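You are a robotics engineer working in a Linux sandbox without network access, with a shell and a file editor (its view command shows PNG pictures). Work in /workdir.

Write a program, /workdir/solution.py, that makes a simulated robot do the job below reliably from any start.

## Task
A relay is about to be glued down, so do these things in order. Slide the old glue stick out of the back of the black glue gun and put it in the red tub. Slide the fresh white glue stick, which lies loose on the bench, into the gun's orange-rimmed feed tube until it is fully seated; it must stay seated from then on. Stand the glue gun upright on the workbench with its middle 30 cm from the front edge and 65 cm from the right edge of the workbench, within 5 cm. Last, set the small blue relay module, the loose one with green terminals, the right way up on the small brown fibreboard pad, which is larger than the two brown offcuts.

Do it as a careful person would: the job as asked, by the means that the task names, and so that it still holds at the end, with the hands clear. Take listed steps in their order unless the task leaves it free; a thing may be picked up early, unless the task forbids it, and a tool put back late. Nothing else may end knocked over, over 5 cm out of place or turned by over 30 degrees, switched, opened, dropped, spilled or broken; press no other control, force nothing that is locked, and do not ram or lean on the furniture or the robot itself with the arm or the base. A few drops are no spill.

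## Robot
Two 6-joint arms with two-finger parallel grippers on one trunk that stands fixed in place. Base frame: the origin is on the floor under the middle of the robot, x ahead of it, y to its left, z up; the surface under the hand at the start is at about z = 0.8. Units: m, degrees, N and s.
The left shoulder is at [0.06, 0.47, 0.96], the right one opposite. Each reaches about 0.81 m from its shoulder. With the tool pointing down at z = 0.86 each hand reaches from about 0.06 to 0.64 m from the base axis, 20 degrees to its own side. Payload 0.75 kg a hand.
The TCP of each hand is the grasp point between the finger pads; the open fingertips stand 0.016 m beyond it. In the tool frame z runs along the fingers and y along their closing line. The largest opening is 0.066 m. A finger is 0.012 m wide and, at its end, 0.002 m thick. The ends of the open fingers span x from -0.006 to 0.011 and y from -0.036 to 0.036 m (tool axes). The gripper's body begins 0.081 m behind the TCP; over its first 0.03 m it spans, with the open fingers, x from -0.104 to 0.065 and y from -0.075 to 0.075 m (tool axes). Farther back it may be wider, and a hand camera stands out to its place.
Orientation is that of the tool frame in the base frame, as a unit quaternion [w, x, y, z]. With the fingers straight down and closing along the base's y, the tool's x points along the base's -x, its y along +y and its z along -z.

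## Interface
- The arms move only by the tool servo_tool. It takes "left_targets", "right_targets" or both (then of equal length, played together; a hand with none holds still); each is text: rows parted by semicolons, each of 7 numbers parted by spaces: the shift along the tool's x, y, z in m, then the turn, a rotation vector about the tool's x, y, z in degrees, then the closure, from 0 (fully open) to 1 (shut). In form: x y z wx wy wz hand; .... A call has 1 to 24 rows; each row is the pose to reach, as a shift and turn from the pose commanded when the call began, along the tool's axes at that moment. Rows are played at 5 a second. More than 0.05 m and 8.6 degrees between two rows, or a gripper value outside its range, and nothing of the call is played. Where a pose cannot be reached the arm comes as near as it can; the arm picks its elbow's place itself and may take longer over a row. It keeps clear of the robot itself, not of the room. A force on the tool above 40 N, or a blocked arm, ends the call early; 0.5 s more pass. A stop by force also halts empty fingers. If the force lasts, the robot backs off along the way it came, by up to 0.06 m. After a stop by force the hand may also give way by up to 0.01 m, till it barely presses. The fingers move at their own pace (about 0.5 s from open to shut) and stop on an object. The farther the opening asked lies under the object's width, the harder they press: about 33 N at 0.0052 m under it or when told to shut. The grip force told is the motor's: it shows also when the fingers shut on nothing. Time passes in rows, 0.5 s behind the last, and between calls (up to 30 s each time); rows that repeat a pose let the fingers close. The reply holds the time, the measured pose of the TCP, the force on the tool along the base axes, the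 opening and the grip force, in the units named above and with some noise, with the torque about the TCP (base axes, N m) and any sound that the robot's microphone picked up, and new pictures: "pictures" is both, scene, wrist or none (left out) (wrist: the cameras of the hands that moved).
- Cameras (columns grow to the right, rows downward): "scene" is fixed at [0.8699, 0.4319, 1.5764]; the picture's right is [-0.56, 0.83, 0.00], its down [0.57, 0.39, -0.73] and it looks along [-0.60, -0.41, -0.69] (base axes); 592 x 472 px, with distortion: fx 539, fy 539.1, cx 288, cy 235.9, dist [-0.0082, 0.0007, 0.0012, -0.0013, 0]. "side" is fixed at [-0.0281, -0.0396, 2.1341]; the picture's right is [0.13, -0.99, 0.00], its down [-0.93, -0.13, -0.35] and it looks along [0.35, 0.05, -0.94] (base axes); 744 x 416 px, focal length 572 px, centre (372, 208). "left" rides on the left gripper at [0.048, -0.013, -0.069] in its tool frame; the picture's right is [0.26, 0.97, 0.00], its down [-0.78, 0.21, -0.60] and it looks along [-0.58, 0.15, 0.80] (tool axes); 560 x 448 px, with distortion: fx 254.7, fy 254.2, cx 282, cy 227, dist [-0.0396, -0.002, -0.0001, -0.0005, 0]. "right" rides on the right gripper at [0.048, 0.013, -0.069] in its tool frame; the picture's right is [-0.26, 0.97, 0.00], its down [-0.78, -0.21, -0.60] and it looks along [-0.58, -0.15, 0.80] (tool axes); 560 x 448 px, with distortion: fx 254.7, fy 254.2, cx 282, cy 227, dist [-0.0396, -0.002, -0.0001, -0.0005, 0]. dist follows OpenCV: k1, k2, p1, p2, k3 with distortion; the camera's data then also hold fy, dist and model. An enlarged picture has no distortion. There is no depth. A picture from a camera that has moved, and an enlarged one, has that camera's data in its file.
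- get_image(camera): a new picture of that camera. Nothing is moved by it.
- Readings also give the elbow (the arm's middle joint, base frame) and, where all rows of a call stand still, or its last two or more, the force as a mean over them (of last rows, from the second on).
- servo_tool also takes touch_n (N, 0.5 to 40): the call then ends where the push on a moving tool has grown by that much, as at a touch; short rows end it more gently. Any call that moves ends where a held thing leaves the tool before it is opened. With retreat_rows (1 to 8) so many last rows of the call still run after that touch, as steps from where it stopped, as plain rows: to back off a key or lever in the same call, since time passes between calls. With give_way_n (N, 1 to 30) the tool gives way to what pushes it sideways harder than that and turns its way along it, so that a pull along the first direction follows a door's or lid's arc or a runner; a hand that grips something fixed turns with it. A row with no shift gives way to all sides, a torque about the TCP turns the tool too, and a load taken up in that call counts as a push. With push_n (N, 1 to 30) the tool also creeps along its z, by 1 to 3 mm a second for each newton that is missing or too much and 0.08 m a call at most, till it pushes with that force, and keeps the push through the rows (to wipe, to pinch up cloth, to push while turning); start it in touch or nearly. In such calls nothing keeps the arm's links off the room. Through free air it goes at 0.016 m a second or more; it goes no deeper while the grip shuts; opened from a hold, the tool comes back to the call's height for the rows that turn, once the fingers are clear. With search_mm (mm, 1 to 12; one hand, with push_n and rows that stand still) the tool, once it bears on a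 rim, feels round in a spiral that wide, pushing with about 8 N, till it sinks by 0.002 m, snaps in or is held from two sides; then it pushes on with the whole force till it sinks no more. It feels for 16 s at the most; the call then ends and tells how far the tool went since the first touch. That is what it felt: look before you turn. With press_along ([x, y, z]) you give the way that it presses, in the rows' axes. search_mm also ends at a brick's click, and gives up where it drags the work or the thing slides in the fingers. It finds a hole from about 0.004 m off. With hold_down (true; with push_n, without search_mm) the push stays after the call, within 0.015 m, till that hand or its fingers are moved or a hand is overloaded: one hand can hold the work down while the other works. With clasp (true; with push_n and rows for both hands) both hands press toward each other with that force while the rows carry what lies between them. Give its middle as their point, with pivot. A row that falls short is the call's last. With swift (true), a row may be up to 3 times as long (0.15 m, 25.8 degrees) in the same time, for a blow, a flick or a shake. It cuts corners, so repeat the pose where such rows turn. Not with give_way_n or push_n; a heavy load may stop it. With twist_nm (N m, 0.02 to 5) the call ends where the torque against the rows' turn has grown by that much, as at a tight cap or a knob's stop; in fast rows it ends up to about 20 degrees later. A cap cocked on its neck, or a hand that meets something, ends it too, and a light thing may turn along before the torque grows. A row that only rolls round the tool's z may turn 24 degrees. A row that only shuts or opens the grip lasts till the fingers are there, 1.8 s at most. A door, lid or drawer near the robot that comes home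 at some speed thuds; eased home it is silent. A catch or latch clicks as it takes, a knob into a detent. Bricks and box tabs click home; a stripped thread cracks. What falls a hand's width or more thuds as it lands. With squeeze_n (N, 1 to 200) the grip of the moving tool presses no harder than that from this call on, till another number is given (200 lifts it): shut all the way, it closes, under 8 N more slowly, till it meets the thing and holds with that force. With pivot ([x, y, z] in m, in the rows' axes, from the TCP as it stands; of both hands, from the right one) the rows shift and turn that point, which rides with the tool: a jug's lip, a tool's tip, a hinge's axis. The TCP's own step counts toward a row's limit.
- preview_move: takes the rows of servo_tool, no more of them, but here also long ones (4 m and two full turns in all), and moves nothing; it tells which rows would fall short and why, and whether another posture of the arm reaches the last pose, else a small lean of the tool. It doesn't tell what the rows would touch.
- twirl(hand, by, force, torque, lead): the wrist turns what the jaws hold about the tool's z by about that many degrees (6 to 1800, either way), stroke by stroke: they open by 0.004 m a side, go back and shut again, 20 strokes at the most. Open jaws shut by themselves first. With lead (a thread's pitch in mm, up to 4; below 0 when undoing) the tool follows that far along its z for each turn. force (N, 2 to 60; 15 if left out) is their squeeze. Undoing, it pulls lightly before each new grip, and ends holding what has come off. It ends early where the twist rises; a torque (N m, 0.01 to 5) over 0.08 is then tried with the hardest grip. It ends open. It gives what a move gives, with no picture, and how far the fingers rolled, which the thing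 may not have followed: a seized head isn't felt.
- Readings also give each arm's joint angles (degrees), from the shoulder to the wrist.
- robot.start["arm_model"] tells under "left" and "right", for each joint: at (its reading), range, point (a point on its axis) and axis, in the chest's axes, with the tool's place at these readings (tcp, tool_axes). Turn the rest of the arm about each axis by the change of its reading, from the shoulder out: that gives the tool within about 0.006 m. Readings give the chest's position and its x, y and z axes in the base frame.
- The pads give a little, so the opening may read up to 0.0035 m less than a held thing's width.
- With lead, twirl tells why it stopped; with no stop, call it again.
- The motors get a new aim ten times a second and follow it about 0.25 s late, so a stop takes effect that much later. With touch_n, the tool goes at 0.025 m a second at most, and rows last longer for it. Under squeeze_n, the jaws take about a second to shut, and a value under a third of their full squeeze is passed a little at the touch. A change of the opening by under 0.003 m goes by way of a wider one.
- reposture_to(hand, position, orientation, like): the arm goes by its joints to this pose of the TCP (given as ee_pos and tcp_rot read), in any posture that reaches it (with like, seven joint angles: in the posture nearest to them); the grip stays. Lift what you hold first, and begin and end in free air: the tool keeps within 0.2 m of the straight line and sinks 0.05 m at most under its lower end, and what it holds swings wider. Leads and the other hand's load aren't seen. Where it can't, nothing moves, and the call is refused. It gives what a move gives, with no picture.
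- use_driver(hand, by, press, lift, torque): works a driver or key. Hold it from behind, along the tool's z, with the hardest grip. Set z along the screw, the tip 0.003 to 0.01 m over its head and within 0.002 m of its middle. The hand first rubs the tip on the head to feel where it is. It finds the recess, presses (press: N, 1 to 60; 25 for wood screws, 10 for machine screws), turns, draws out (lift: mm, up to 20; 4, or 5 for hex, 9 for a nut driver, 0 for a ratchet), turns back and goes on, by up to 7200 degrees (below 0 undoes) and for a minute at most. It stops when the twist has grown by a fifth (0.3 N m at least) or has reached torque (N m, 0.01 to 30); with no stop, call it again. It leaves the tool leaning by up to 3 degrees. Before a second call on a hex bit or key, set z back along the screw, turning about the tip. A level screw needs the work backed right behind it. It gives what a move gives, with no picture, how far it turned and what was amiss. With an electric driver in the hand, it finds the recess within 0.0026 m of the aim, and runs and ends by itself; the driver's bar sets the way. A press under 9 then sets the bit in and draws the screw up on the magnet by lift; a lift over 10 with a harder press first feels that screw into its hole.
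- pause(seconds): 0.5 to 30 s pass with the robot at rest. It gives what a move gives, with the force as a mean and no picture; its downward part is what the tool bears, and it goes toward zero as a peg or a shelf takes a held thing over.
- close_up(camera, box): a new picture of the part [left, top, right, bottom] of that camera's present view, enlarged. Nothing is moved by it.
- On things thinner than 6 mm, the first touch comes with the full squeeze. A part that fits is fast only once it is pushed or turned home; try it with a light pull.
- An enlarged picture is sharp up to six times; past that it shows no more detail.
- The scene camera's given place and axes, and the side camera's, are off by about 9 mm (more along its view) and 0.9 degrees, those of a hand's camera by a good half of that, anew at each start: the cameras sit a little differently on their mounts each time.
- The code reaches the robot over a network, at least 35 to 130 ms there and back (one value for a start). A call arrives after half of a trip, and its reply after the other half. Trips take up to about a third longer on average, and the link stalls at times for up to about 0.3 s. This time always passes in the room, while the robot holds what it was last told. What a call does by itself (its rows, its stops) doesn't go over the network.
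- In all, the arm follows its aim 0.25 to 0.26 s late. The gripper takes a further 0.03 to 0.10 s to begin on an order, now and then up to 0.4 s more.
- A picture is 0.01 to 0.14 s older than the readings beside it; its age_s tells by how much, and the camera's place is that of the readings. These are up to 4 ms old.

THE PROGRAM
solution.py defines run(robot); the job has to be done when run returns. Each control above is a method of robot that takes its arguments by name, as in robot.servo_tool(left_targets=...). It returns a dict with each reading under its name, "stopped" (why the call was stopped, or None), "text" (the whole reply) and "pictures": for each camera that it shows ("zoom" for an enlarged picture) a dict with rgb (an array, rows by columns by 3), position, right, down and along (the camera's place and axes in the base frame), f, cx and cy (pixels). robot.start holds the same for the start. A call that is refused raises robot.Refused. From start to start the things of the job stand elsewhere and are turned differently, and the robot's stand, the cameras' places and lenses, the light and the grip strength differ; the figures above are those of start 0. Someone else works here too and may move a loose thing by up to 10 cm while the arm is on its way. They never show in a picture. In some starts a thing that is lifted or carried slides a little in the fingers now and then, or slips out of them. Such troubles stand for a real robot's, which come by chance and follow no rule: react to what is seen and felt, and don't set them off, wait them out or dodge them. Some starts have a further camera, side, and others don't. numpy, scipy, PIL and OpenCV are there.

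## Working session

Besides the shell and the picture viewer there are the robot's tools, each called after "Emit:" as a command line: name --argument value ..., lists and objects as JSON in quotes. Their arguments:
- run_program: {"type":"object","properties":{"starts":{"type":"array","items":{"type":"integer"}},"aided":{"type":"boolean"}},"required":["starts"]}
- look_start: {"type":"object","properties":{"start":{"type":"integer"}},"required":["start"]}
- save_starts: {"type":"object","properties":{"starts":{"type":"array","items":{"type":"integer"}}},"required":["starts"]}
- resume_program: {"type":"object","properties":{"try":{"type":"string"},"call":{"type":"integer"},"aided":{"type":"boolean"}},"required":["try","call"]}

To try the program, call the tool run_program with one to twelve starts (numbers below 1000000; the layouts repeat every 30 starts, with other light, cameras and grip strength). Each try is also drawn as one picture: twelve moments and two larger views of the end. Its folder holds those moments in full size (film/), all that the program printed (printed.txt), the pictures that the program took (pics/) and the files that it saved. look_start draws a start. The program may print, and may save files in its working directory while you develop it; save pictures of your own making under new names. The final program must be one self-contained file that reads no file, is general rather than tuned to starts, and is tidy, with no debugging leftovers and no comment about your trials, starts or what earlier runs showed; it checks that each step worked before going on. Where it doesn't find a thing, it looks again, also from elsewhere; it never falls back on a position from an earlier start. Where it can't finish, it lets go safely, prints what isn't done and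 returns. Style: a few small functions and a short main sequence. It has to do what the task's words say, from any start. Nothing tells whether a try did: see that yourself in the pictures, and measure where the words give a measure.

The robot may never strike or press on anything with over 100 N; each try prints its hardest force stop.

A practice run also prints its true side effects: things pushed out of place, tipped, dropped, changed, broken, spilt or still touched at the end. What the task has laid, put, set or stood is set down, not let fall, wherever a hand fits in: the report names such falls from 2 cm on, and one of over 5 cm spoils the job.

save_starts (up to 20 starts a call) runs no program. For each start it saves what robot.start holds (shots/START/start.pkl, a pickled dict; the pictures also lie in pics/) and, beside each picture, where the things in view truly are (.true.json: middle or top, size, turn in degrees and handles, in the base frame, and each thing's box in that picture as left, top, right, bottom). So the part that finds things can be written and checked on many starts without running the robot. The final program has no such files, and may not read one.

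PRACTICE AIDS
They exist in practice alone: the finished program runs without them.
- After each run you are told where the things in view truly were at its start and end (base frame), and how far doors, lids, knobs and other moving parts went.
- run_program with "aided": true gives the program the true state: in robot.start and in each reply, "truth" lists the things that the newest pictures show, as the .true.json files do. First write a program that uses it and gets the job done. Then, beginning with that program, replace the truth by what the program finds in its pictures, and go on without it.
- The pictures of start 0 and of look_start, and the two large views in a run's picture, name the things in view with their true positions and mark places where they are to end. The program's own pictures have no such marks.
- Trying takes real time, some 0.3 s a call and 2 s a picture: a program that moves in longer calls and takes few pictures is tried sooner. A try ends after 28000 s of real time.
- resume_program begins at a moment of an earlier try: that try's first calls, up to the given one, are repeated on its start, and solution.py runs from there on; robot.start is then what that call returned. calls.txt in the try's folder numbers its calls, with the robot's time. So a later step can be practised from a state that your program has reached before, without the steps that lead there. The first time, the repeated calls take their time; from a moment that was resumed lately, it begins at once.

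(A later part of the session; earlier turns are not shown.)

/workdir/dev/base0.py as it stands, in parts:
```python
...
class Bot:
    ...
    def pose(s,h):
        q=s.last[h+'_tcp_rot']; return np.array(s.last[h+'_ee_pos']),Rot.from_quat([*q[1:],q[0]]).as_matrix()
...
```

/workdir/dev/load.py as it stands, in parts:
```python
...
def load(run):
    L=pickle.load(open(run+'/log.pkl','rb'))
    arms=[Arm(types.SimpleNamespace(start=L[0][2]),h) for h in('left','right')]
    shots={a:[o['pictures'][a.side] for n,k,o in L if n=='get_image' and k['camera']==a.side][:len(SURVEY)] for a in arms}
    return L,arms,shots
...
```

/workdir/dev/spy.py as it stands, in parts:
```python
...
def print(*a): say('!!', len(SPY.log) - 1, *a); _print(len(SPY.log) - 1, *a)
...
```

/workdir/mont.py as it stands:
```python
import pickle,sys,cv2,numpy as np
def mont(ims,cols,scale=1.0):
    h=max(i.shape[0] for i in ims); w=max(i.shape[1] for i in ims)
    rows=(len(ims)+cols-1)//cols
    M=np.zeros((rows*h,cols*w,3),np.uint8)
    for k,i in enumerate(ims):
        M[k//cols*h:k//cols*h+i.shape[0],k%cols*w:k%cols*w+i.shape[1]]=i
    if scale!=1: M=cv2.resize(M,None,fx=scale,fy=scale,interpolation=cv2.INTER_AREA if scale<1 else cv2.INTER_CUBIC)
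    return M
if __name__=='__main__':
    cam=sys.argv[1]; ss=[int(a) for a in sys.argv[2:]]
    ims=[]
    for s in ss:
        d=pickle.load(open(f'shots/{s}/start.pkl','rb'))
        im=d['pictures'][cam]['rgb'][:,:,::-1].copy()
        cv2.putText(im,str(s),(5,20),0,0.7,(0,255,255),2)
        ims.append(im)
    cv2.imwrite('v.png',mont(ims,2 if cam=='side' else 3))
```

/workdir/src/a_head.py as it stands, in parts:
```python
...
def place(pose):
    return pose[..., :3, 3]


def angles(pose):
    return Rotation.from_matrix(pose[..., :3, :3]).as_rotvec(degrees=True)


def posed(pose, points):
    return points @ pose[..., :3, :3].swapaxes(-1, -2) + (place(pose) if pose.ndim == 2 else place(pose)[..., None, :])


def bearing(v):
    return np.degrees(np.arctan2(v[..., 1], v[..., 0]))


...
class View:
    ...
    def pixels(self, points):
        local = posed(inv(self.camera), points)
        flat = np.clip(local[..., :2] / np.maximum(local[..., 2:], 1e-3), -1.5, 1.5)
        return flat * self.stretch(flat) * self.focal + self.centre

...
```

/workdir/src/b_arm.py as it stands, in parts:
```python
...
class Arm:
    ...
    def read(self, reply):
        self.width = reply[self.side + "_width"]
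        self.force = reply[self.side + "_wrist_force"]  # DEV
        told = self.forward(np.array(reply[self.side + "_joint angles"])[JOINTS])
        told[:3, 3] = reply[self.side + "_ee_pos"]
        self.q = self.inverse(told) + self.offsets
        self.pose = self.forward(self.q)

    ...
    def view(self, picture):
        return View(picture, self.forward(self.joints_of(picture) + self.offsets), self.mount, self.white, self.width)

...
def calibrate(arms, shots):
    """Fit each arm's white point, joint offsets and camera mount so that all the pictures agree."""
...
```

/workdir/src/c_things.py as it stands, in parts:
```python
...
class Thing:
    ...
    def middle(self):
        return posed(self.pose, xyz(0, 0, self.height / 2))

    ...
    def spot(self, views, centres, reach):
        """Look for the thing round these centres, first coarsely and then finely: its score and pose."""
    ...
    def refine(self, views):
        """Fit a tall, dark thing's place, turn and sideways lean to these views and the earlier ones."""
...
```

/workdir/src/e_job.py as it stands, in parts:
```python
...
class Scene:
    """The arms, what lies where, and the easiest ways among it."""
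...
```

```bash
cd /workdir; cat src/c_things.py src/d_sight.py; cat mp.py; cat mk.sh; cat dev/spy.py
```

```text
# ---------------------------------------------------------------- things

def near_hue(hue, middle, width):
    return ramp(abs((hue - middle + 180) % 360 - 180), width, 0.6 * width)


def red(hue, saturation, value):
    return near_hue(hue, 2, 16) * ramp(saturation, 0.15, 0.3) * ramp(value, 0.12, 0.2)


def orange(hue, saturation, value):
    return near_hue(hue, 17, 8) * ramp(saturation * value, 0.12, 0.3) * ramp(saturation, 0.35, 0.5)


def brown(hue, saturation, value):
    return near_hue(hue, 32, 17) * ramp(saturation, 0.2, 0.3) * ramp(saturation, 0.75, 0.65) * ramp(value, 0.2, 0.3)


def green(hue, saturation, value):
    return near_hue(hue, 135, 55) * ramp(saturation, 0.12, 0.25) * ramp(value, 0.1, 0.2)


def blue(hue, saturation, value):
    return near_hue(hue, 180, 100) * ramp(saturation, 0.15, 0.35) * ramp(saturation * value, 0.06, 0.12)


def ivory(hue, saturation, value):
    plain = ndimage.minimum_filter((saturation < 0.3) & (value > 0.35), 5)
    return near_hue(hue, 45, 60) * ramp(saturation, 0.01, 0.11) * plain


def black(hue, saturation, value):
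    return ramp(value, 0.55, 0.25) * ramp(saturation * value, 0.14, 0.07)


def dark(hue, saturation, value):
    return ramp(value, 0.85, 0.4)


def white(hue, saturation, value):
    return ramp(value, 0.62, 0.78) * ramp(saturation, 0.2, 0.1)


def streak(hue, saturation, value):
    """Thin and pale amid strong colour."""
    return ramp(ndimage.grey_closing(saturation, 11) - saturation, 0.1, 0.2) * ramp(saturation, 0.45, 0.35)


def block(length, width, height):
    ticks = [np.linspace(-size / 2, size / 2, int(size / 0.01) + 2) for size in (length, width, height)]
    return xyz(*np.meshgrid(*ticks)).reshape(-1, 3) + [0, 0, height / 2]


def rod(pose, stations, radii):
    """Points on a round body along the pose's x axis."""
    along = np.union1d(stations, np.arange(stations[0], stations[-1], 0.01))[:, None]
    radius, angle = np.interp(along, stations, radii), np.linspace(0, 2 * np.pi, 16, endpoint=False)
    return posed(pose, xyz(along, radius * np.cos(angle), radius * np.sin(angle)).reshape(-1, 3))


def grid(middle, cells, step):
    ticks = np.arange(-cells, cells + 1) * step
    return middle + xyz(*np.meshgrid(ticks, ticks), 0)


def silhouette(shape, parts):
    mask = np.zeros(shape, np.uint8)
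    for corners in parts:
        cv2.fillConvexPoly(mask, cv2.convexHull(np.int32(16 * corners)), 1, shift=4)
    return mask


class Thing:
    """A thing made of convex parts of one tint. Its frame stands on the bench under its middle."""

    def __init__(self, name, tint, parts, grain, grip=None, symmetry=180):
        self.name, self.tint, self.parts, self.grain, self.grip = name, tint, parts, grain, grip
        self.points, self.symmetry, self.pose = np.vstack(parts), symmetry, None
        self.height = self.points[:, 2].max()
        self.radius = norm(self.points[:, :2], axis=1).max()
        self.decoys, self.views = [], []

    def middle(self):
        return posed(self.pose, xyz(0, 0, self.height / 2))

    def distance(self, points):
        return cKDTree(posed(self.pose, self.points)).query(points, distance_upper_bound=0.1)[0]

    def turns(self):
        """The poses that cannot be told from the thing's own."""
        return every(self.pose, spin(z=np.arange(0, 360, self.symmetry)))

    def outline(self, eye, yaw, cells, step):
        """The cells round the thing's middle that it covers when seen from there."""
        bundles = [posed(shift(z=-self.height / 2) @ spin(z=yaw), part) - eye for part in self.parts]
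        corners = [(eye[:2] - rays[:, :2] * eye[2] / np.minimum(rays[:, 2:], -0.01)) / step + cells for rays in bundles]
        return np.float32(silhouette((2 * cells + 1,) * 2, corners))

    def match(self, views, near, reach, step, yaws):
        """The score and pose of the best fit of the thing's outline to its tint in the views."""
        cells, slack = int((self.radius + 0.6 * self.height + 0.01) / step), int(reach / step) + 1
        middle = xyz(near[0], near[1], BENCH + self.height / 2)
        floor, rim = grid(middle, cells + slack, step), np.ones((2 * round(1.5 * self.grain / step) + 1,) * 2)
        fit, shown = np.zeros((2, len(yaws), 2 * slack + 1, 2 * slack + 1))
        apart = np.all([decoy.distance(floor) > 0.012 for decoy in self.decoys], 0)
        for view in views:
            seen = np.float32(view.sees(floor))
            tinted = seen * apart * view.sample(floor, self.tint)
            for k, yaw in enumerate(yaws if seen[cells:-cells, cells:-cells].any() else []):
                inside = self.outline(place(view.camera) - middle, yaw, cells, step)
                around = cv2.dilate(inside, rim) - inside
                fit[k] += cv2.matchTemplate(tinted, inside / inside.sum() - around / around.sum(), cv2.TM_CCORR)
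                shown[k] += cv2.matchTemplate(seen, inside / inside.sum(), cv2.TM_CCORR)
        scores = fit / (shown + 0.1 * len(views))
        k, row, column = np.unravel_index(scores.argmax(), scores.shape)
        return scores.max(), shift(*floor[cells + row, cells + column, :2], BENCH) @ spin(z=yaws[k])

    def spot(self, views, centres, reach):
        """Look for the thing round these centres, first coarsely and then finely: its score and pose."""
        yaws = np.arange(0, self.symmetry, 200 * self.grain / self.radius)
        score, pose = max((self.match(views, near, reach, self.grain, yaws) for near in centres), key=lambda fit: fit[0])
        for share in (0.5, 0.2):
            around = bearing(pose[:, 0]) + share * yaws[1] * np.linspace(-2, 2, 9)
            score, pose = self.match(views, place(pose), 5 * share * self.grain, share * self.grain, around)
        return score, pose

    def refine(self, views):
        """Fit a tall, dark thing's place, turn and sideways lean to these views and the earlier ones."""
        def moved(x):
            return self.pose @ shift(*x[:2] / 1000, self.height / 2) @ spin(x[2], 0, x[3]) @ shift(z=-self.height / 2)

        def contrast(view, pose):
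            layer, band = view.layer(dark), np.ones((7, 7))
            mask = silhouette(layer.shape, [view.pixels(posed(pose, part)) for part in self.parts])
            return cv2.mean(layer, mask - cv2.erode(mask, band))[0] - cv2.mean(layer, cv2.dilate(mask, band) - mask)[0]

        self.views += views
        self.pose = moved(minimize(
            lambda x: (x[2] / 100) ** 2 - sum(contrast(view, moved(x)) for view in self.views), np.zeros(4),
            method="Nelder-Mead", options={"initial_simplex": 5 * np.eye(5, 4) - 1, "xatol": 0.1, "fatol": 1e-3}).x)


class Grip:
    """The ways to pinch a thing about a pose's x axis, each with a cost for how far it departs from square."""

    def __init__(self, axis, rolls, leans, depth, width, opening):
        self.width, self.opening = width, opening
        self.poses = every(axis, spin(x=rolls), spin(y=180 - np.array(leans)), spin(z=(0, 180)), shift(-0.0025, 0, -depth))
        self.costs = np.repeat([(roll / max(rolls)) ** 2 + (lean / 40) ** 2 for roll in rolls for lean in leans], 2)


STICK_LENGTH, STICK_RADIUS, SEAT_DEPTH = 0.1, 0.0035, 0.062
TIP = shift(STICK_LENGTH / 2, 0, STICK_RADIUS)  # a stick's leading end
MOUTH = shift(-0.0105, 0, 0.1135) @ spin(y=52)  # x runs into the gun's feed tube
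ROUND = np.arange(-180, 180, 15)


def make_gun():
    barrel = rod(MOUTH, [0.002, 0.005, 0.01, 0.025, 0.062, 0.073, 0.092], [0.01, 0.014, 0.016, 0.0173, 0.022, 0.021, 0.013])
    nose = rod(MOUTH, [0.092, 0.122], [0.013, 0.0055])
    handle = rod(MOUTH @ shift(0.043) @ spin(y=89), [0, 0.106], [0.014, 0.014])
    grip = Grip(MOUTH @ shift(0.05), range(-20, 21, 10), (-10, 0, 10, 20), -0.006, 0.039, FULL_OPENING)
    return Thing("glue gun", black, [barrel, nose, handle], 0.005, grip, symmetry=360)


def make_stick(name, depth):
    grip = Grip(TIP @ shift(-0.08), range(-10, 11, 5), range(-40, 51, 10), depth, 2 * STICK_RADIUS, 0.024)
    return Thing(name, ivory, [rod(TIP, [-STICK_LENGTH, 0], [STICK_RADIUS] * 2)], 0.002, grip)


def make_relay():
    grip = Grip(shift(z=0.011), range(-10, 11, 5), range(0, 41, 10), 0.011, 0.015, 0.042)
    return Thing("relay", blue, [block(0.042, 0.03, 0.002), block(0.019, 0.015, 0.017)], 0.0025, grip)


def make_tub():
    solid = block(0.11, 0.09, 0.04)
    return Thing("tub", red, [solid[np.any(abs(solid - (0, 0, 0.04)) > (0.054, 0.044, 0.039), 1)]], 0.005)


def make_pad():
    return Thing("pad", brown, [block(0.08, 0.06, 0.006)], 0.004)


# ---------------------------------------------------------------- sighting along the feed tube

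FINE, BLUR, RIM_RADIUS, RIM_DEPTH = 0.0002, 0.0015, 0.0097, 0.003


def sheet(frame, along, across, slope=0.0):
    """Points on the frame's x-y plane; the rows run along x, sheared by slope."""
    x, y = np.meshgrid(along, across)
    return posed(frame, xyz(x, y + slope * x, 0))


def ring_gauge(view, frame):
    """Where the orange rim's lip lies on the frame's x-y plane: x, y and no slope."""
    ticks = np.arange(-0.022, 0.022, FINE)
    rim = view.sample(sheet(frame, ticks, ticks), orange) > 0.5
    labels, count = ndimage.label(ndimage.binary_opening(rim, iterations=3))
    for label in sorted(range(1, count + 1), key=lambda label: -np.sum(labels == label)):
        y, x = ticks[np.argwhere(labels == label)].T
        if abs(np.ptp(y) - 2 * RIM_RADIUS) < 0.002:
            eye = posed(inv(frame), place(view.camera))
            return x.max() + RIM_RADIUS * (eye[0] - x.max()) / eye[2] - RIM_DEPTH, (y.min() + y.max()) / 2, 0
    raise Trouble("the feed tube's rim is not in sight")


def end_gauge(view, frame, behind, ahead):
    """Where a stick that runs along the frame's x axis ends on its x-y plane: x, y and slope."""
    across, radius = np.arange(-0.024, 0.024, FINE), round(STICK_RADIUS / FINE)

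    def edges(along, slope):
        change = ndimage.gaussian_filter(view.sample(sheet(frame, along, across, slope)), (1.5, 2, 0), order=(1, 0, 0))
        strength = ndimage.maximum_filter1d(np.tanh(norm(change, axis=2) / 0.04), 3, axis=0)
        return np.sqrt(strength[2 * radius:] * strength[:-2 * radius])

    slopes = np.arange(-0.3, 0.3, 0.006)
    scores = np.array([edges(np.arange(-behind, 0, 0.001), slope).mean(1) for slope in slopes])
    k, row = np.unravel_index(scores.argmax(), scores.shape)
    along = np.arange(-behind, ahead, 0.0005)
    end = along[np.cumsum(np.minimum(edges(along, slopes[k])[row] / scores.max(), 1) - 0.55).argmax()]
    say("      gauge", round(scores.max(), 2), np.array([end, across[row + radius], slopes[k] * 0.0573]) * 1000)
    return end - BLUR, across[row + radius], slopes[k]


def sighted(views, axis, gauge, *limits):
    """A pose corrected by what a gauge reads in views from different sides of its x axis."""
    for _ in range(2):
        turns = spin(x=[bearing(posed(inv(axis), place(view.camera))[1:]) - 90 for view in views])
        read = np.array([gauge(view, axis @ turn, *limits) for view, turn in zip(views, turns)])
        (y, y_slope), (z, z_slope) = np.linalg.lstsq(turns[:, 1:3, 1], read[:, 1:], rcond=None)[0]
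        axis = axis @ shift(read[:, 0].min(), y, z) @ spin(*np.degrees([0, -z_slope, y_slope]))
    return axis


import sys,cv2,glob,os
from mont import mont
# mp.py run cols scale patterns...
a=sys.argv[1].split(':'); run=glob.glob(f'runs/{int(a[0]):03d}_start'+(a[1] if len(a)>1 else '*'))[0]; cols=int(sys.argv[2]); sc=float(sys.argv[3])
fs=[]
for p in sys.argv[4:]: fs+=sorted(glob.glob(f'{run}/{p}.png' if '/' in p else f'{run}/pics/{p}.png'))
ims=[]
for f in fs:
    im=cv2.imread(f); cv2.putText(im,os.path.basename(f)[:-4],(5,20),0,0.7,(0,255,255),2); ims.append(im)
cv2.imwrite('v.png',mont(ims,cols,sc)); print(len(ims))
# mk.sh [peek|nopeek] [experiment]
cat src/*.py $2 dev/spy.py > solution.py
[ "$1" = nopeek ] && sed -i 's/^PEEK = True/PEEK = False/' solution.py
python -m py_compile solution.py

import pickle as _pk, traceback as _tb
DUMP = []; LOG = []
class Spy:
    def __init__(s, robot):
        s._r = robot; s.log = [('start', {}, robot.start)]; s.start = robot.start; s.Refused = robot.Refused
    def __getattr__(s, name):
        def f(**k):
            o = getattr(s._r, name)(**k); s.log.append((name, k, o)); return o
        return f
    def save(s):
        _pk.dump(LOG, open('settle.pkl', 'wb'))
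        _pk.dump(s.log, open('log.pkl', 'wb'))
        _pk.dump([([dict(v.__dict__, layers={}, rgb=np.float16(v.rgb)) for v in d[0]], *d[1:]) for d in DUMP], open('dump.pkl', 'wb'))
np.set_printoptions(suppress=True, linewidth=200, precision=1)
_NAMES = {'glue gun': 'glue gun', 'fresh stick': 'hot glue stick', 'old stick': 'hot glue stick', 'relay': 'relay module', 'tub': 'spent cell tub', 'pad': 'fibreboard mounting pad'}
def note(what, thing, score):
    T = [t for t in SPY.log[-1][2].get('truth', []) if t['name'] == _NAMES[thing.name]]
    out = f'[{len(SPY.log) - 1}] {what} {thing.name} {score:.2f} at {place(thing.pose) * 1000} {bearing(thing.pose[:, 0]):.1f} lean {np.degrees(np.arcsin(thing.pose[2, 1])):.1f}'
    if T:
        t = min(T, key=lambda t: norm(t['centre'] - place(thing.pose)))
        out += f" err {(posed(thing.pose, xyz(0, 0, min(thing.height / 2, 0.06))) - t['centre']) * 1000} {(bearing(thing.pose[:, 0]) - t['yaw'] + 45) % 90 - 45:.1f} tilt {t['tilt']}"
    say(out)
    if thing.name == 'glue gun' and what in ('refined', 'confirm') and T: LOG.append(([dict(v.__dict__, layers={}, rgb=np.float16(v.rgb)) for v in thing.views], thing.pose, t, what))
_F = open('say.txt', 'w'); _print = print
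def say(*a): _print(*a, file=_F, flush=True)
def print(*a): say('!!', len(SPY.log) - 1, *a); _print(len(SPY.log) - 1, *a)
PEEK = True
def peek(point, span=0.14):
    if not PEEK: return
    p = SPY.start['pictures']['scene']; v = View(p, camera_pose(p), np.eye(4), 255, 0); size = np.array(v.rgb.shape[1::-1])
    half = size / 2 * np.clip(span / norm(point - place(v.camera)) * v.focal[1] / size[1], 0.17, 0.95)
    m = np.clip(v.pixels(point), half, size - half)
    SPY.close_up(camera='scene', box=[int(x) for x in np.r_[m - half, m + half]])
_run = run
def run(robot):
    global SPY
    SPY = Spy(robot)
    for c in ('left', 'right', 'scene'):
        if c not in SPY.start['pictures']: SPY.start['pictures'][c] = robot.get_image(camera=c)['pictures'][c]
    try: _run(SPY)
    except Exception: print(_tb.format_exc()[-600:])
    finally: SPY.save()
_ts = tint_share
def tint_share(scene, thing, tint):
    r = _ts(scene, thing, tint); say('share', thing.name, r); return r
```

```bash
cd /workdir; ls runs/028_start45014 runs/028_start45014/pics runs/028_start45014/film; cat runs/028_start45014/printed.txt; cut -c1-170 runs/028_start45014/calls.txt | sed -n 150,330p
```

```text
runs/028_start45014:
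calls.txt
film
film.png
pics
printed.txt
solution.py

runs/028_start45014/film:
00_0s.png
01_30s.png
02_73s.png
03_97s.png
04_124s.png
05_155s.png
06_185s.png
07_237s.png
08_298s.png
09_374s.png
10_463s.png
11_549s.png

runs/028_start45014/pics:
000_left.json
000_left.png
000_right.json
000_right.png
000_scene.json
000_scene.png
000_side.json
000_side.png
007_left.json
007_left.png
010_left.json
010_left.png
012_left.json
012_left.png
014_left.json
014_left.png
017_left.json
017_left.png
019_left.json
019_left.png
021_left.json
021_left.png
024_right.json
024_right.png
026_right.json
026_right.png
029_right.json
029_right.png
031_right.json
031_right.png
034_right.json
034_right.png
036_right.json
036_right.png
038_right.json
038_right.png
042_left.json
042_left.png
046_left.json
046_left.png
050_left.json
050_left.png
054_left.json
054_left.png
087_left.json
087_left.png
091_left.json
091_left.png
128_left.json
128_left.png
131_zoom.json
131_zoom.png
132_left.json
132_left.png
135_zoom.json
135_zoom.png
136_left.json
136_left.png
157_right.json
157_right.png
179_left.json
179_left.png
182_zoom.json
182_zoom.png
183_left.json
183_left.png
186_zoom.json
186_zoom.png
187_left.json
187_left.png
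192_right.json
192_right.png
196_right.json
196_right.png
200_left.json
200_left.png
203_left.json
203_left.png
206_left.json
206_left.png
223_zoom.json
223_zoom.png
225_zoom.json
225_zoom.png
258_left.json
258_left.png
261_zoom.json
261_zoom.png
262_left.json
262_left.png
265_zoom.json
265_zoom.png
266_left.json
266_left.png
274_left.json
274_left.png
277_zoom.json
277_zoom.png
278_left.json
278_left.png
280_zoom.json
280_zoom.png
281_left.json
281_left.png
290_left.json
290_left.png
293_zoom.json
293_zoom.png
294_left.json
294_left.png
296_zoom.json
296_zoom.png
297_left.json
297_left.png
306_left.json
306_left.png
309_zoom.json
309_zoom.png
310_left.json
310_left.png
312_zoom.json
312_zoom.png
313_left.json
313_left.png
322_left.json
322_left.png
325_zoom.json
325_zoom.png
326_left.json
326_left.png
328_zoom.json
328_zoom.png
329_left.json
329_left.png
337_left.json
337_left.png
340_zoom.json
340_zoom.png
341_left.json
341_left.png
344_zoom.json
344_zoom.png
345_left.json
345_left.png
353_left.json
353_left.png
356_zoom.json
356_zoom.png
357_left.json
357_left.png
359_zoom.json
359_zoom.png
360_left.json
360_left.png
While trying to slide the fresh stick into the feed tube until it is seated: the feed tube's rim is not in sight
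While trying to slide the fresh stick into the feed tube until it is seated: the feed tube's rim is not in sight
While trying to slide the fresh stick into the feed tube until it is seated: the feed tube's rim is not in sight
While trying to slide the fresh stick into the feed tube until it is seated: the feed tube's rim is not in sight
While trying to slide the fresh stick into the feed tube until it is seated: the feed tube's rim is not in sight
While trying to slide the fresh stick into the feed tube until it is seated: the feed tube's rim is not in sight
While trying to slide the fresh stick into the feed tube until it is seated: the feed tube's rim is not in sight
While trying to slide the fresh stick into the feed tube until it is seated: the feed tube's rim is not in sight
Not done: slide the fresh stick into the feed tube until it is seated
Not done: stand the glue gun at its place with the fresh stick still seated
Not done: set the relay the right way up on the pad
150 273.2 s get_image
151 274.2 s reposture_to
152 277.6 s servo_tool
153 277.7 s close_up
154 277.8 s get_image
155 282.4 s servo_tool
156 282.6 s close_up
157 282.7 s get_image
158 288.7 s servo_tool
159 290.1 s servo_tool
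160 290.9 s reposture_to
161 293.5 s servo_tool
162 293.6 s get_image
163 294.5 s reposture_to
164 297.7 s servo_tool
165 297.8 s get_image
166 300.6 s servo_tool
167 301.4 s reposture_to
168 304.3 s servo_tool
169 304.4 s get_image
170 305.8 s reposture_to
171 307.9 s servo_tool
172 308.1 s get_image
173 309.8 s servo_tool
174 313.0 s servo_tool
175 313.1 s get_image
176 314.6 s servo_tool
177 316.0 s servo_tool
178 317.4 s servo_tool
179 318.8 s servo_tool
180 320.2 s servo_tool
181 321.6 s servo_tool
182 323.0 s servo_tool
183 324.4 s servo_tool
184 326.1 s servo_tool
185 328.7 s servo_tool
186 334.2 s servo_tool
187 336.0 s servo_tool
188 338.4 s servo_tool
189 343.3 s servo_tool
190 343.4 s close_up
191 347.4 s servo_tool
192 347.5 s close_up
193 348.4 s reposture_to
194 353.8 s servo_tool
195 355.6 s servo_tool
196 356.5 s reposture_to
197 357.3 s reposture_to
198 362.4 s servo_tool
199 367.9 s servo_tool
200 372.3 s servo_tool
201 374.5 s servo_tool
202 375.9 s servo_tool
203 377.3 s servo_tool
204 378.7 s servo_tool
205 380.1 s servo_tool
206 381.5 s servo_tool
207 382.9 s servo_tool
208 384.3 s servo_tool
209 385.8 s servo_tool
210 387.2 s servo_tool
211 388.6 s servo_tool
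212 390.0 s servo_tool
213 391.6 s servo_tool
214 393.2 s servo_tool
215 395.8 s servo_tool
216 397.4 s servo_tool
217 402.8 s servo_tool
218 404.0 s servo_tool
219 404.8 s reposture_to
220 405.6 s reposture_to
221 408.6 s servo_tool
222 408.7 s get_image
223 409.7 s reposture_to
224 412.0 s servo_tool
225 412.1 s close_up
226 412.2 s get_image
227 417.1 s servo_tool
228 417.2 s close_up
229 417.3 s get_image
230 418.3 s reposture_to
231 422.1 s servo_tool
232 423.0 s reposture_to
233 423.8 s reposture_to
234 424.6 s reposture_to
235 425.4 s reposture_to
236 428.2 s servo_tool
237 428.3 s get_image
238 429.3 s reposture_to
239 433.5 s servo_tool
240 433.6 s close_up
241 433.7 s get_image
242 437.9 s servo_tool
243 438.0 s close_up
244 438.1 s get_image
245 439.2 s reposture_to
246 442.2 s servo_tool
247 443.1 s reposture_to
248 443.9 s reposture_to
249 444.7 s reposture_to
250 445.5 s reposture_to
251 448.3 s servo_tool
252 448.4 s get_image
253 449.4 s reposture_to
254 453.6 s servo_tool
255 453.7 s close_up
256 453.8 s get_image
257 458.2 s servo_tool
258 458.3 s close_up
259 458.4 s get_image
260 459.5 s reposture_to
261 462.5 s servo_tool
262 463.3 s reposture_to
263 464.1 s reposture_to
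264 465.0 s reposture_to
265 465.8 s reposture_to
266 468.6 s servo_tool
267 468.7 s get_image
268 469.6 s reposture_to
269 473.9 s servo_tool
270 474.0 s close_up
271 474.1 s get_image
272 478.3 s servo_tool
273 478.4 s close_up
274 478.5 s get_image
275 479.5 s reposture_to
276 482.6 s servo_tool
277 483.4 s reposture_to
278 484.2 s reposture_to
279 485.0 s reposture_to
280 485.8 s reposture_to
281 488.6 s servo_tool
282 488.7 s get_image
283 489.6 s reposture_to
284 493.9 s servo_tool
285 494.0 s close_up
286 494.1 s get_image
287 498.4 s servo_tool
288 498.5 s close_up
289 498.6 s get_image
290 499.6 s reposture_to
291 502.6 s servo_tool
292 503.4 s reposture_to
293 504.1 s reposture_to
294 504.9 s reposture_to
295 505.8 s reposture_to
296 508.6 s servo_tool
297 508.7 s get_image
298 509.6 s reposture_to
299 513.9 s servo_tool
300 514.0 s close_up
301 514.1 s get_image
302 518.4 s servo_tool
303 518.5 s close_up
304 518.6 s get_image
305 519.6 s reposture_to
306 522.6 s servo_tool
307 523.4 s reposture_to
308 524.2 s reposture_to
309 525.0 s reposture_to
310 525.9 s reposture_to
311 528.7 s servo_tool
312 528.8 s get_image
313 529.7 s reposture_to
314 532.6 s servo_tool
315 532.7 s close_up
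316 532.8 s get_image
317 538.2 s servo_tool
318 538.3 s close_up
319 538.4 s get_image
320 539.6 s reposture_to
321 543.2 s servo_tool
322 544.0 s reposture_to
323 544.8 s reposture_to
324 545.6 s reposture_to
325 546.4 s reposture_to
326 547.2 s reposture_to
327 548.0 s reposture_to
328 548.8 s reposture_to
```

```bash
cd /workdir; python mp.py 28:45014 4 0.6 179_left 182_zoom 186_zoom 187_left 192_right 196_right 200_left 203_left 206_left 223_zoom 225_zoom 258_left
```

```text
12
```

View /workdir/v.png

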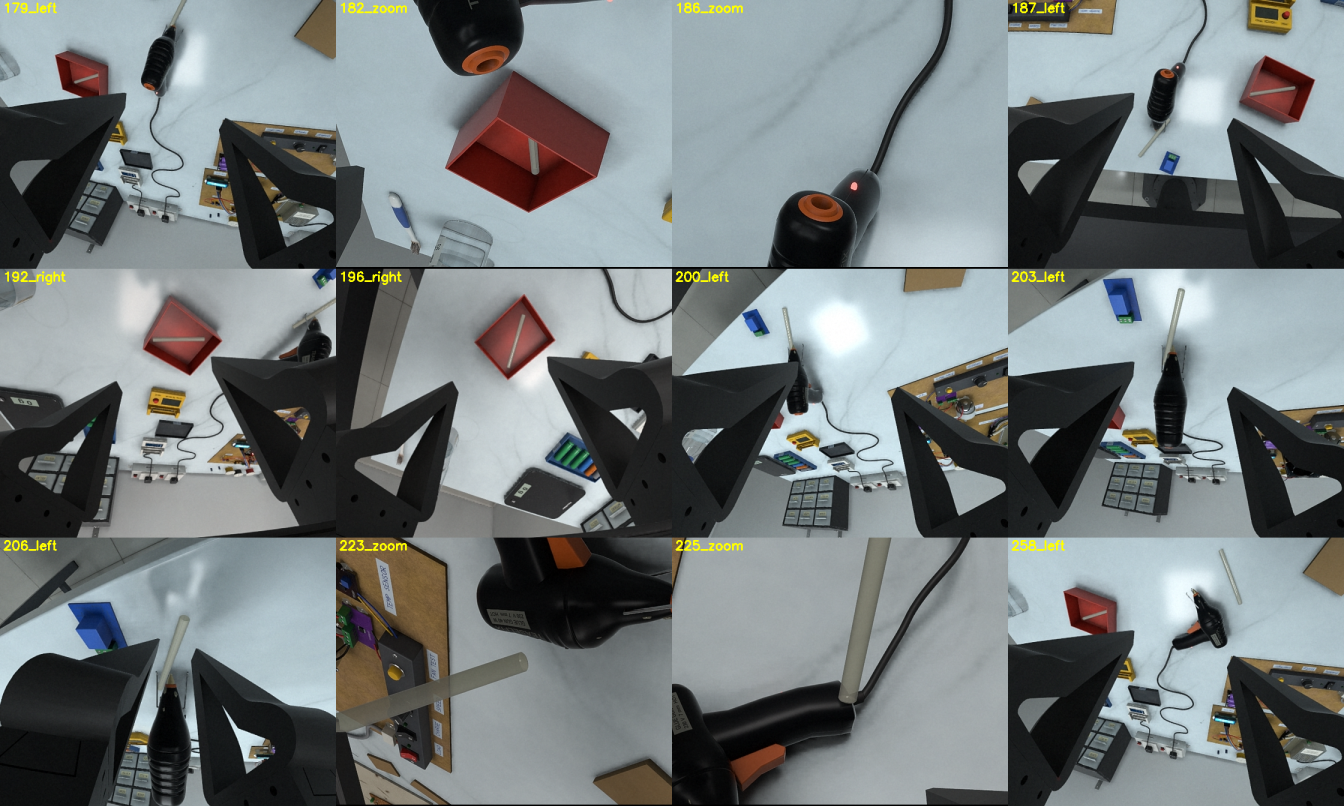

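```bash
cd /workdir; python mp.py 28:45014 4 0.6 000_scene 042_left 046_left 050_left 054_left 087_left 091_left 128_left 132_left 136_left 157_right 'film/03*'
```

```text
12
```

View /workdir/v.png

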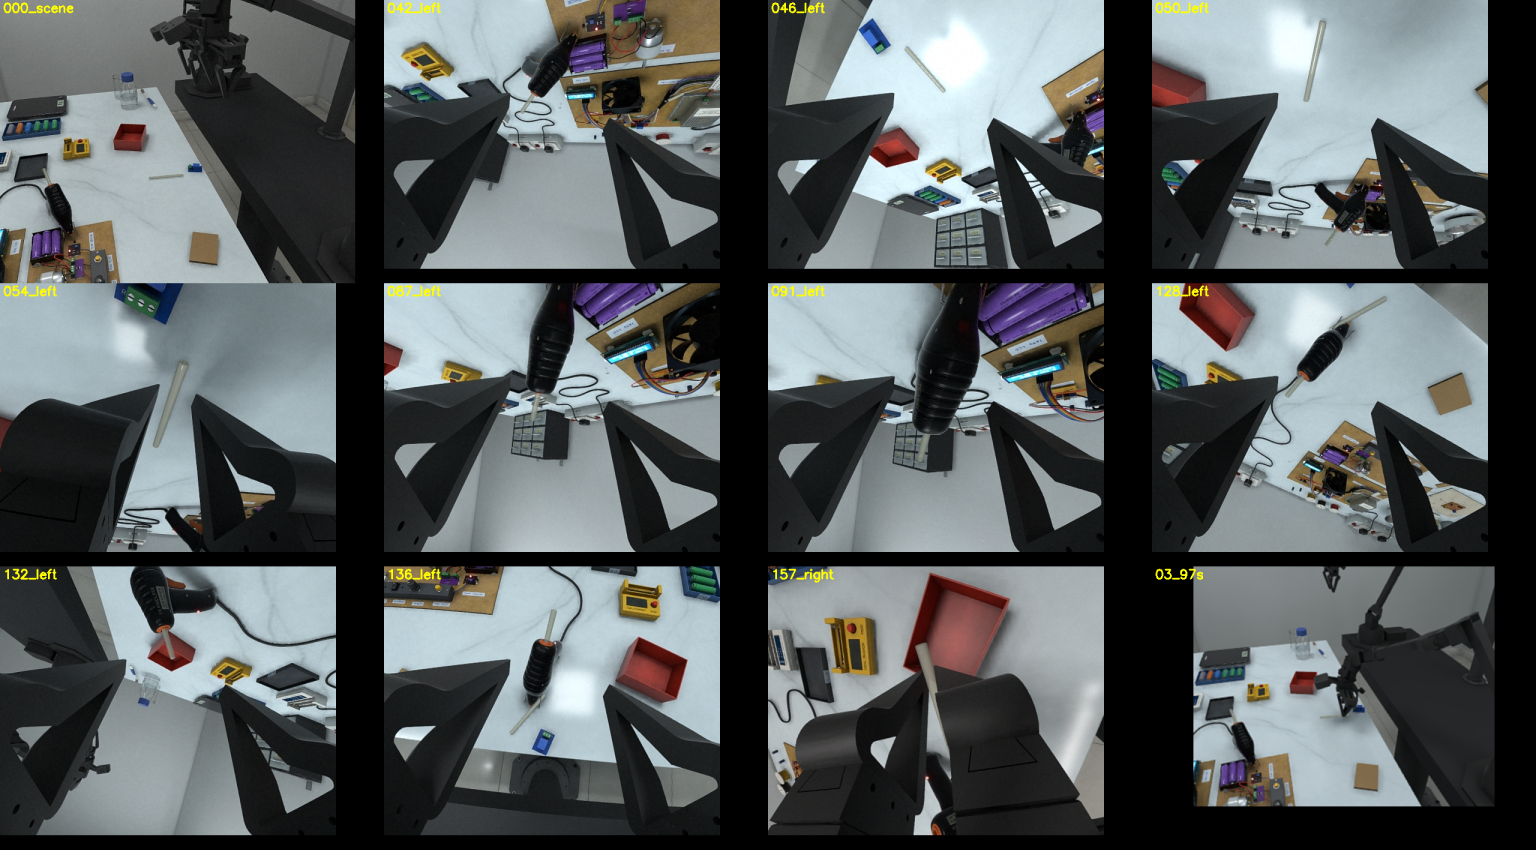

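```bash
cd /workdir; python - <<'E'
import cv2,glob,numpy as np
fs=sorted(glob.glob('runs/028_start45014/film/*.png'))
ims=[]
for f in fs[2:10]:
    im=cv2.imread(f); h,w=im.shape[:2]
    c=im[int(h*0.35):int(h*0.9),0:int(w*0.7)]
    c=cv2.resize(c,None,fx=480/c.shape[1],fy=480/c.shape[1],interpolation=cv2.INTER_CUBIC); cv2.putText(c,f[-11:-4],(5,20),0,0.7,(0,0,255),2); ims.append(c)
cv2.imwrite('v.png',np.vstack([np.hstack(ims[:4]),np.hstack(ims[4:])])); print(im.shape)
E
```

```text
(400, 640, 3)
```

View /workdir/v.png

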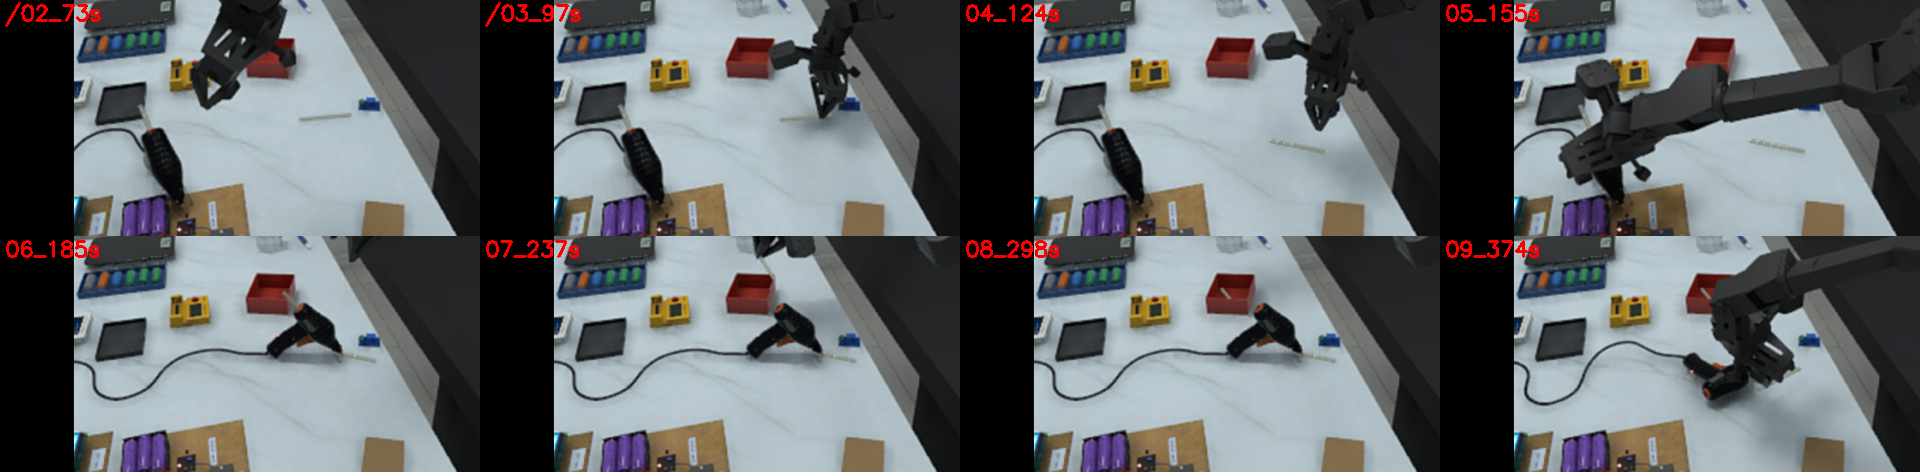

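```bash
cd /workdir; ls runs/028_start69016/pics | grep png | tr '\n' ' '; cat runs/028_start69016/printed.txt
```

```text
000_left.png 000_right.png 000_scene.png 000_side.png 007_left.png 010_left.png 012_left.png 014_left.png 017_left.png 019_left.png 021_left.png 024_right.png 026_right.png 029_right.png 031_right.png 034_right.png 036_right.png 038_right.png 042_left.png 046_left.png 050_left.png 054_left.png 089_left.png 099_left.png 102_left.png 111_left.png 115_left.png 124_left.png 127_left.png 136_left.png 139_left.png 148_left.png 152_left.png 161_left.png 164_left.png 173_left.png 176_left.png 179_left.png While trying to bring the glue gun within reach of both hands: the glue gun is no longer where it was
While trying to bring the glue gun within reach of both hands: the glue gun is no longer where it was
While trying to bring the glue gun within reach of both hands: the glue gun is no longer where it was
While trying to bring the glue gun within reach of both hands: the glue gun is no longer where it was
While trying to bring the glue gun within reach of both hands: the glue gun is no longer where it was
While trying to bring the glue gun within reach of both hands: the glue gun is no longer where it was
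While trying to bring the glue gun within reach of both hands: the glue gun is no longer where it was
Not done: bring the glue gun within reach of both hands
Not done: slide the old stick out of the gun and put it in the tub
Not done: slide the fresh stick into the feed tube until it is seated
Not done: stand the glue gun at its place with the fresh stick still seated
Not done: set the relay the right way up on the pad
```

```bash
cd /workdir; python mp.py 28:69016 4 0.6 000_scene 042_left 046_left 050_left 054_left 089_left 099_left 102_left 111_left 115_left 124_left 'film/11*'
```

```text
12
```

View /workdir/v.png

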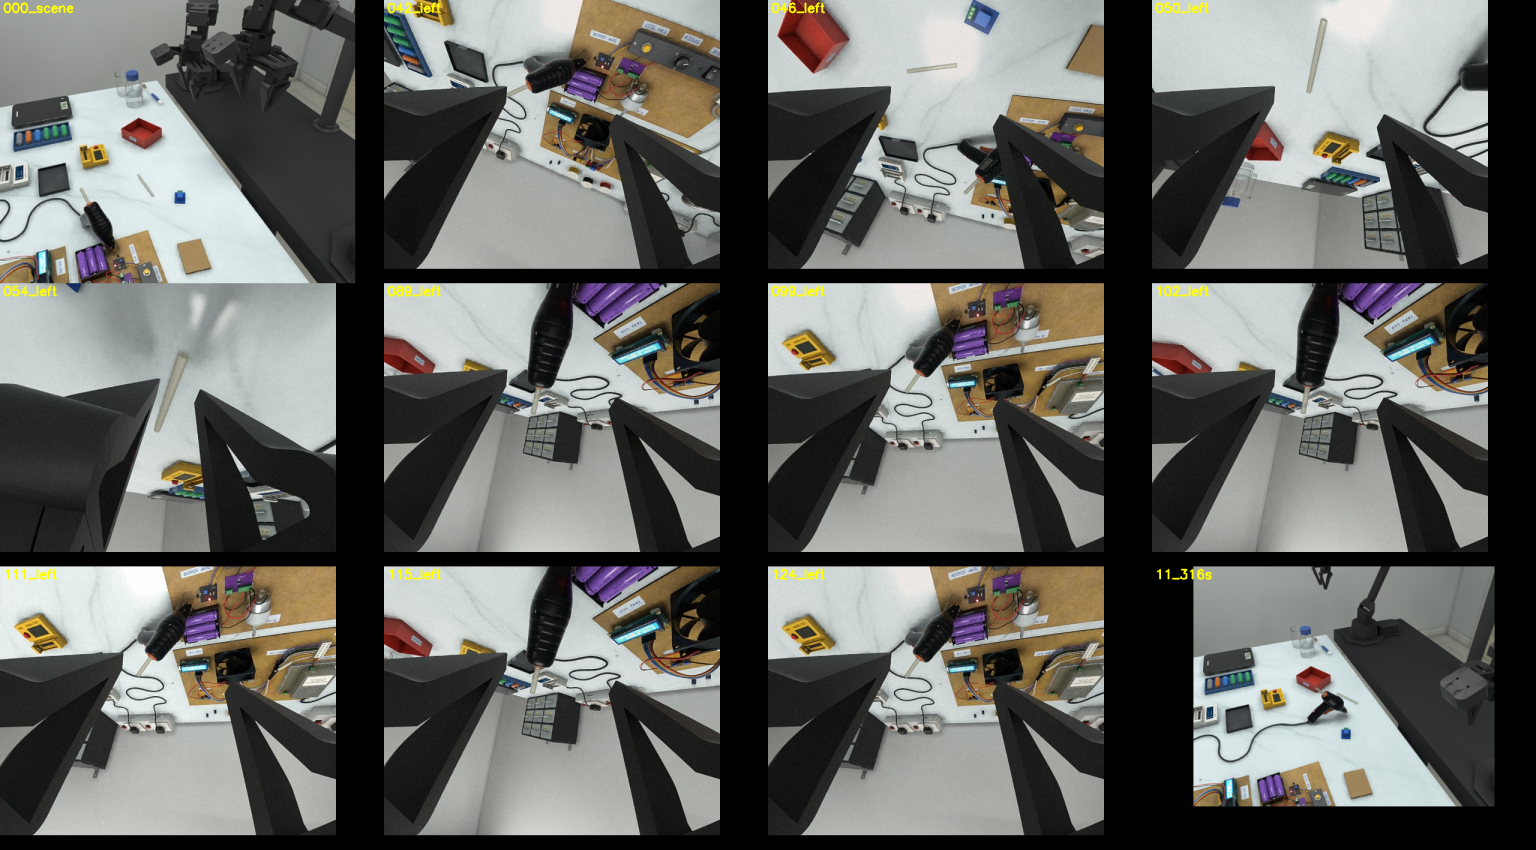

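```bash
cd /workdir; cat dev/load.py; cat dev/t_conf.py; cat dev/ed.py; ls dev; ls shots; cat runs/028_start69016/pics/089_left.json
```

```text
import pickle,types,glob,sys,os,time
os.environ['OMP_NUM_THREADS']='1'
for f in sorted(glob.glob('src/*.py')): exec(compile(open(f).read(),f,'exec'))
np.set_printoptions(suppress=True,linewidth=200,precision=2)
sys.path.insert(0,'.')
from mont import mont
def load(run):
    L=pickle.load(open(run+'/log.pkl','rb'))
    arms=[Arm(types.SimpleNamespace(start=L[0][2]),h) for h in('left','right')]
    shots={a:[o['pictures'][a.side] for n,k,o in L if n=='get_image' and k['camera']==a.side][:len(SURVEY)] for a in arms}
    return L,arms,shots
def truth(o,name):
    return [t for t in o['truth'] if t['name']==name]
exec(open('dev/load.py').read())
say=note=lambda *a:None
def mk(d):
    v=View.__new__(View); v.__dict__.update(d); v.rgb=np.float32(v.rgb); return v
g=make_gun(); R=[[],[]]
for r in sorted(glob.glob('runs/022*')+glob.glob('runs/025*')):
    for views,pose,t,what in pickle.load(open(r+'/settle.pkl','rb')):
        if what!='confirm': continue
        v=mk(views[-1]); g.pose=pose; close=norm(place(v.camera)-g.middle())<0.185
        def sc(d): return g.match([v],place(pose)+d,0.005,g.grain,bearing(pose[:,0])+np.array([-5,0,5]))[0]
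        R[int(close)].append([norm(place(v.camera)-g.middle()),sc(0)]+[sc(pose[:3,:3]@d) for d in np.array([(.03,0,0),(-.03,0,0),(0,.03,0),(0,-.03,0),(.05,0,0),(-.05,0,0)])]+[norm(place(g.spot([v],[place(pose)],0.02)[1]-pose))*100])
for r in R:
    if r: print(len(r)); print(np.percentile(r,[0,10,50,90,100],axis=0))
def sub(f,a,b):
    f='src/'+{'a':'a_head','b':'b_arm','c':'c_things','d':'d_sight','e':'e_job'}[f]+'.py' if len(f)==1 else f
    s=open(f).read(); assert s.count(a)==1,(f,a,s.count(a)); open(f,'w').write(s.replace(a,b))
def cut(f,a,b,new):
    f='src/'+{'a':'a_head','b':'b_arm','c':'c_things','d':'d_sight','e':'e_job'}[f]+'.py' if len(f)==1 else f
    s=open(f).read(); assert s.count(a)==1,(f,a,s.count(a)); i=s.index(a); j=s.index(b,i+1) if b else len(s); open(f,'w').write(s[:i]+new+s[j:])
ana1.py
ana2.py
ana3.py
ana4.py
arm0.py
base0.py
calib.py
cl.pkl
clutter.pkl
e1.py
e2.py
e3.py
e4.py
e5.py
e6.py
ed.py
kin.py
load.py
note.py
spy.py
t_by.py
t_cal.py
t_cal2.py
t_col.py
t_conf.py
t_cr.py
t_creep.py
t_det.py
t_edge.py
t_edge2.py
t_end.py
t_ends.py
t_green.py
t_gun.py
t_kin.py
t_lag.py
t_lag2.py
t_lag3.py
t_lost.py
t_margin.py
t_miss.py
t_mock.py
t_plan.py
t_plan2.py
t_ref.py
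t_ref2.py
t_ring.py
t_ring2.py
t_sight.py
t_tip.py
t_tip2.py
t_tub.py
t_yaw.py
x_creep.py
x_drop.py
x_gun.py
x_lean.py
x_ring.py
0
1
10
11
12
13
14
15
16
17
18
19
2
20
21
22
23
24
25
26
27
28
29
3
4
5
6
7
8
9
{"position": [0.5462, 0.3101, 0.9833], "right": [0.8535, 0.516, -0.0734], "down": [0.1613, -0.1276, 0.9786], "along": [0.4955, -0.8471, -0.1921], "f": 254.7, "cx": 282.0, "cy": 227.0, "fy": 254.2, "dist": [-0.0396, -0.002, -0.0001, -0.0005, 0], "model": "radial", "age_s": 0.017}
```

Emit:
save_starts --starts '[69016,45014]'

```text
shots/69016: start.pkl, pics/000_scene.true.json, pics/000_right.true.json, pics/000_left.true.json, pics/000_side.true.json
shots/45014: start.pkl, pics/000_scene.true.json, pics/000_right.true.json, pics/000_left.true.json, pics/000_side.true.json
```

```bash
cd /workdir; cat >> dev/load.py <<'E'
import json
def pic(f):
    p=json.load(open(f[:-4]+'.json')); p['rgb']=cv2.imread(f)[...,::-1].copy(); return p
def from_pics(run):
    """A calibrated scene from an unaided run's pictures."""
    n=run.split('start')[1]; st=pickle.load(open(f'shots/{n}/start.pkl','rb'))
    sc=Scene(types.SimpleNamespace(start=st))
    shots={a:[pic(f) for f in sorted(glob.glob(f'{run}/pics/*_{a.side}.png'))[1:8]] for a in sc.arms}
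    calibrate(sc.arms,shots)
    return sc,shots
def draw(v,thing,pose,col,im=None):
    im=np.ascontiguousarray(np.uint8(np.clip(v.rgb*200,0,255))[...,::-1]) if im is None else im
    for part in thing.parts: cv2.polylines(im,[cv2.convexHull(np.int32(v.pixels(posed(pose,part))))],True,col,1)
    return im
E
cat > dev/t_69.py <<'E'
exec(open('dev/load.py').read())
say=print; note=lambda *a:None
run='runs/028_start69016'; sc,shots=from_pics(run); L=sc.arms[0]; g=sc.gun
print([ (t['centre'],t['yaw']) for t in json.load(open('shots/69016/pics/000_scene.true.json')) if t['name']=='glue gun'] if 0 else open('shots/69016/pics/000_scene.true.json').read()[:600])
ims=[]
for a,b in [(42,89),(99,102),(111,115),(173,176)]:
    v=L.view(pic(f'{run}/pics/{a:03d}_left.png')); s,p=g.spot([v],[(0.6,0.2,0.85)],0.13); g.pose=p
    print('find',s,place(p)*1000,bearing(p[:,0])); ims.append(draw(v,g,p,(0,255,0)))
    w=L.view(pic(f'{run}/pics/{b:03d}_left.png')); s,q=g.spot([w],[place(p)],0.02)
    print('  conf',s,place(q-p)*1000,bearing(q[:,0]), 'dist',norm(place(w.camera)-g.middle()), place(w.camera))
    g.views=[v]; g.refine([w]); print('  refined',place(g.pose)*1000,bearing(g.pose[:,0]),angles(inv(p)@g.pose))
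    ims.append(draw(w,g,g.pose,(255,255,0),draw(w,g,q,(0,0,255),draw(w,g,p,(0,255,0)))))
cv2.imwrite('v.png',mont(ims,4,0.8))
E
python dev/t_69.py
```

```text
{"time_s": 0.0, "things": [{"name": "hot glue stick", "centre": [0.621, 0.146, 0.904], "size": [0.1, 0.007, 0.007], "yaw": 113.0, "tilt": 51, "foot_top_z": [0.863, 0.945], "box": [132, 312, 150, 340]}, {"name": "spent cell tub", "centre": [0.402, -0.215, 0.82], "size": [0.11, 0.09, 0.04], "yaw": 121.0, "tilt": 0, "foot_top_z": [0.8, 0.84], "box": [202, 196, 270, 249]}, {"name": "hot glue stick", "centre": [0.46, 0.02, 0.804], "size": [0.1, 0.007, 0.007], "yaw": -81.0, "tilt": 0, "foot_top_z": [0.8, 0.807], "box": [228, 290, 257, 327]}, {"name": "glue gun feed tube", "top": [0.608, 0.175, 0.866
find 0.42183741028298855 [731.  286.5 800. ] -136.63885442192347
  conf 0.3910232011551033 [-46. -11.   0.] -164.55899761918306 dist 0.2253427175413599 [0.54 0.3  0.98]
  refined [726.54 281.25 800.  ] -136.66098687331555 [ 0.28 -0.   -0.02]
find 0.6550890207290649 [611.5 147.5 800. ] 111.6805727890383
  conf 0.6693750540314155 [1.  5.5 0. ] 109.02151153215644 dist 0.2049162310988885 [0.55 0.3  0.98]
  refined [615.72 145.08 800.  ] 112.38371789744025 [-0.26 -0.    0.7 ]
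find 0.6494740267214016 [614. 148. 800.] 115.66916467436108
  conf 0.6385315330604513 [-18.  41.   0.] -64.17943517189268 dist 0.20708121716058403 [0.54 0.3  0.98]
  refined [616.95 147.16 800.02] 113.79539592495281 [-1.57  0.   -1.87]
find 0.663348119047307 [614.5 146.5 800. ] 114.33963404592015
  conf 0.6857540448873318 [-5. 11.  0.] 108.35674621793595 dist 0.20669984932865565 [0.55 0.3  0.98]
  refined [618.17 146.8  800.03] 114.61617178440295 [-1.97  0.    0.28]
```

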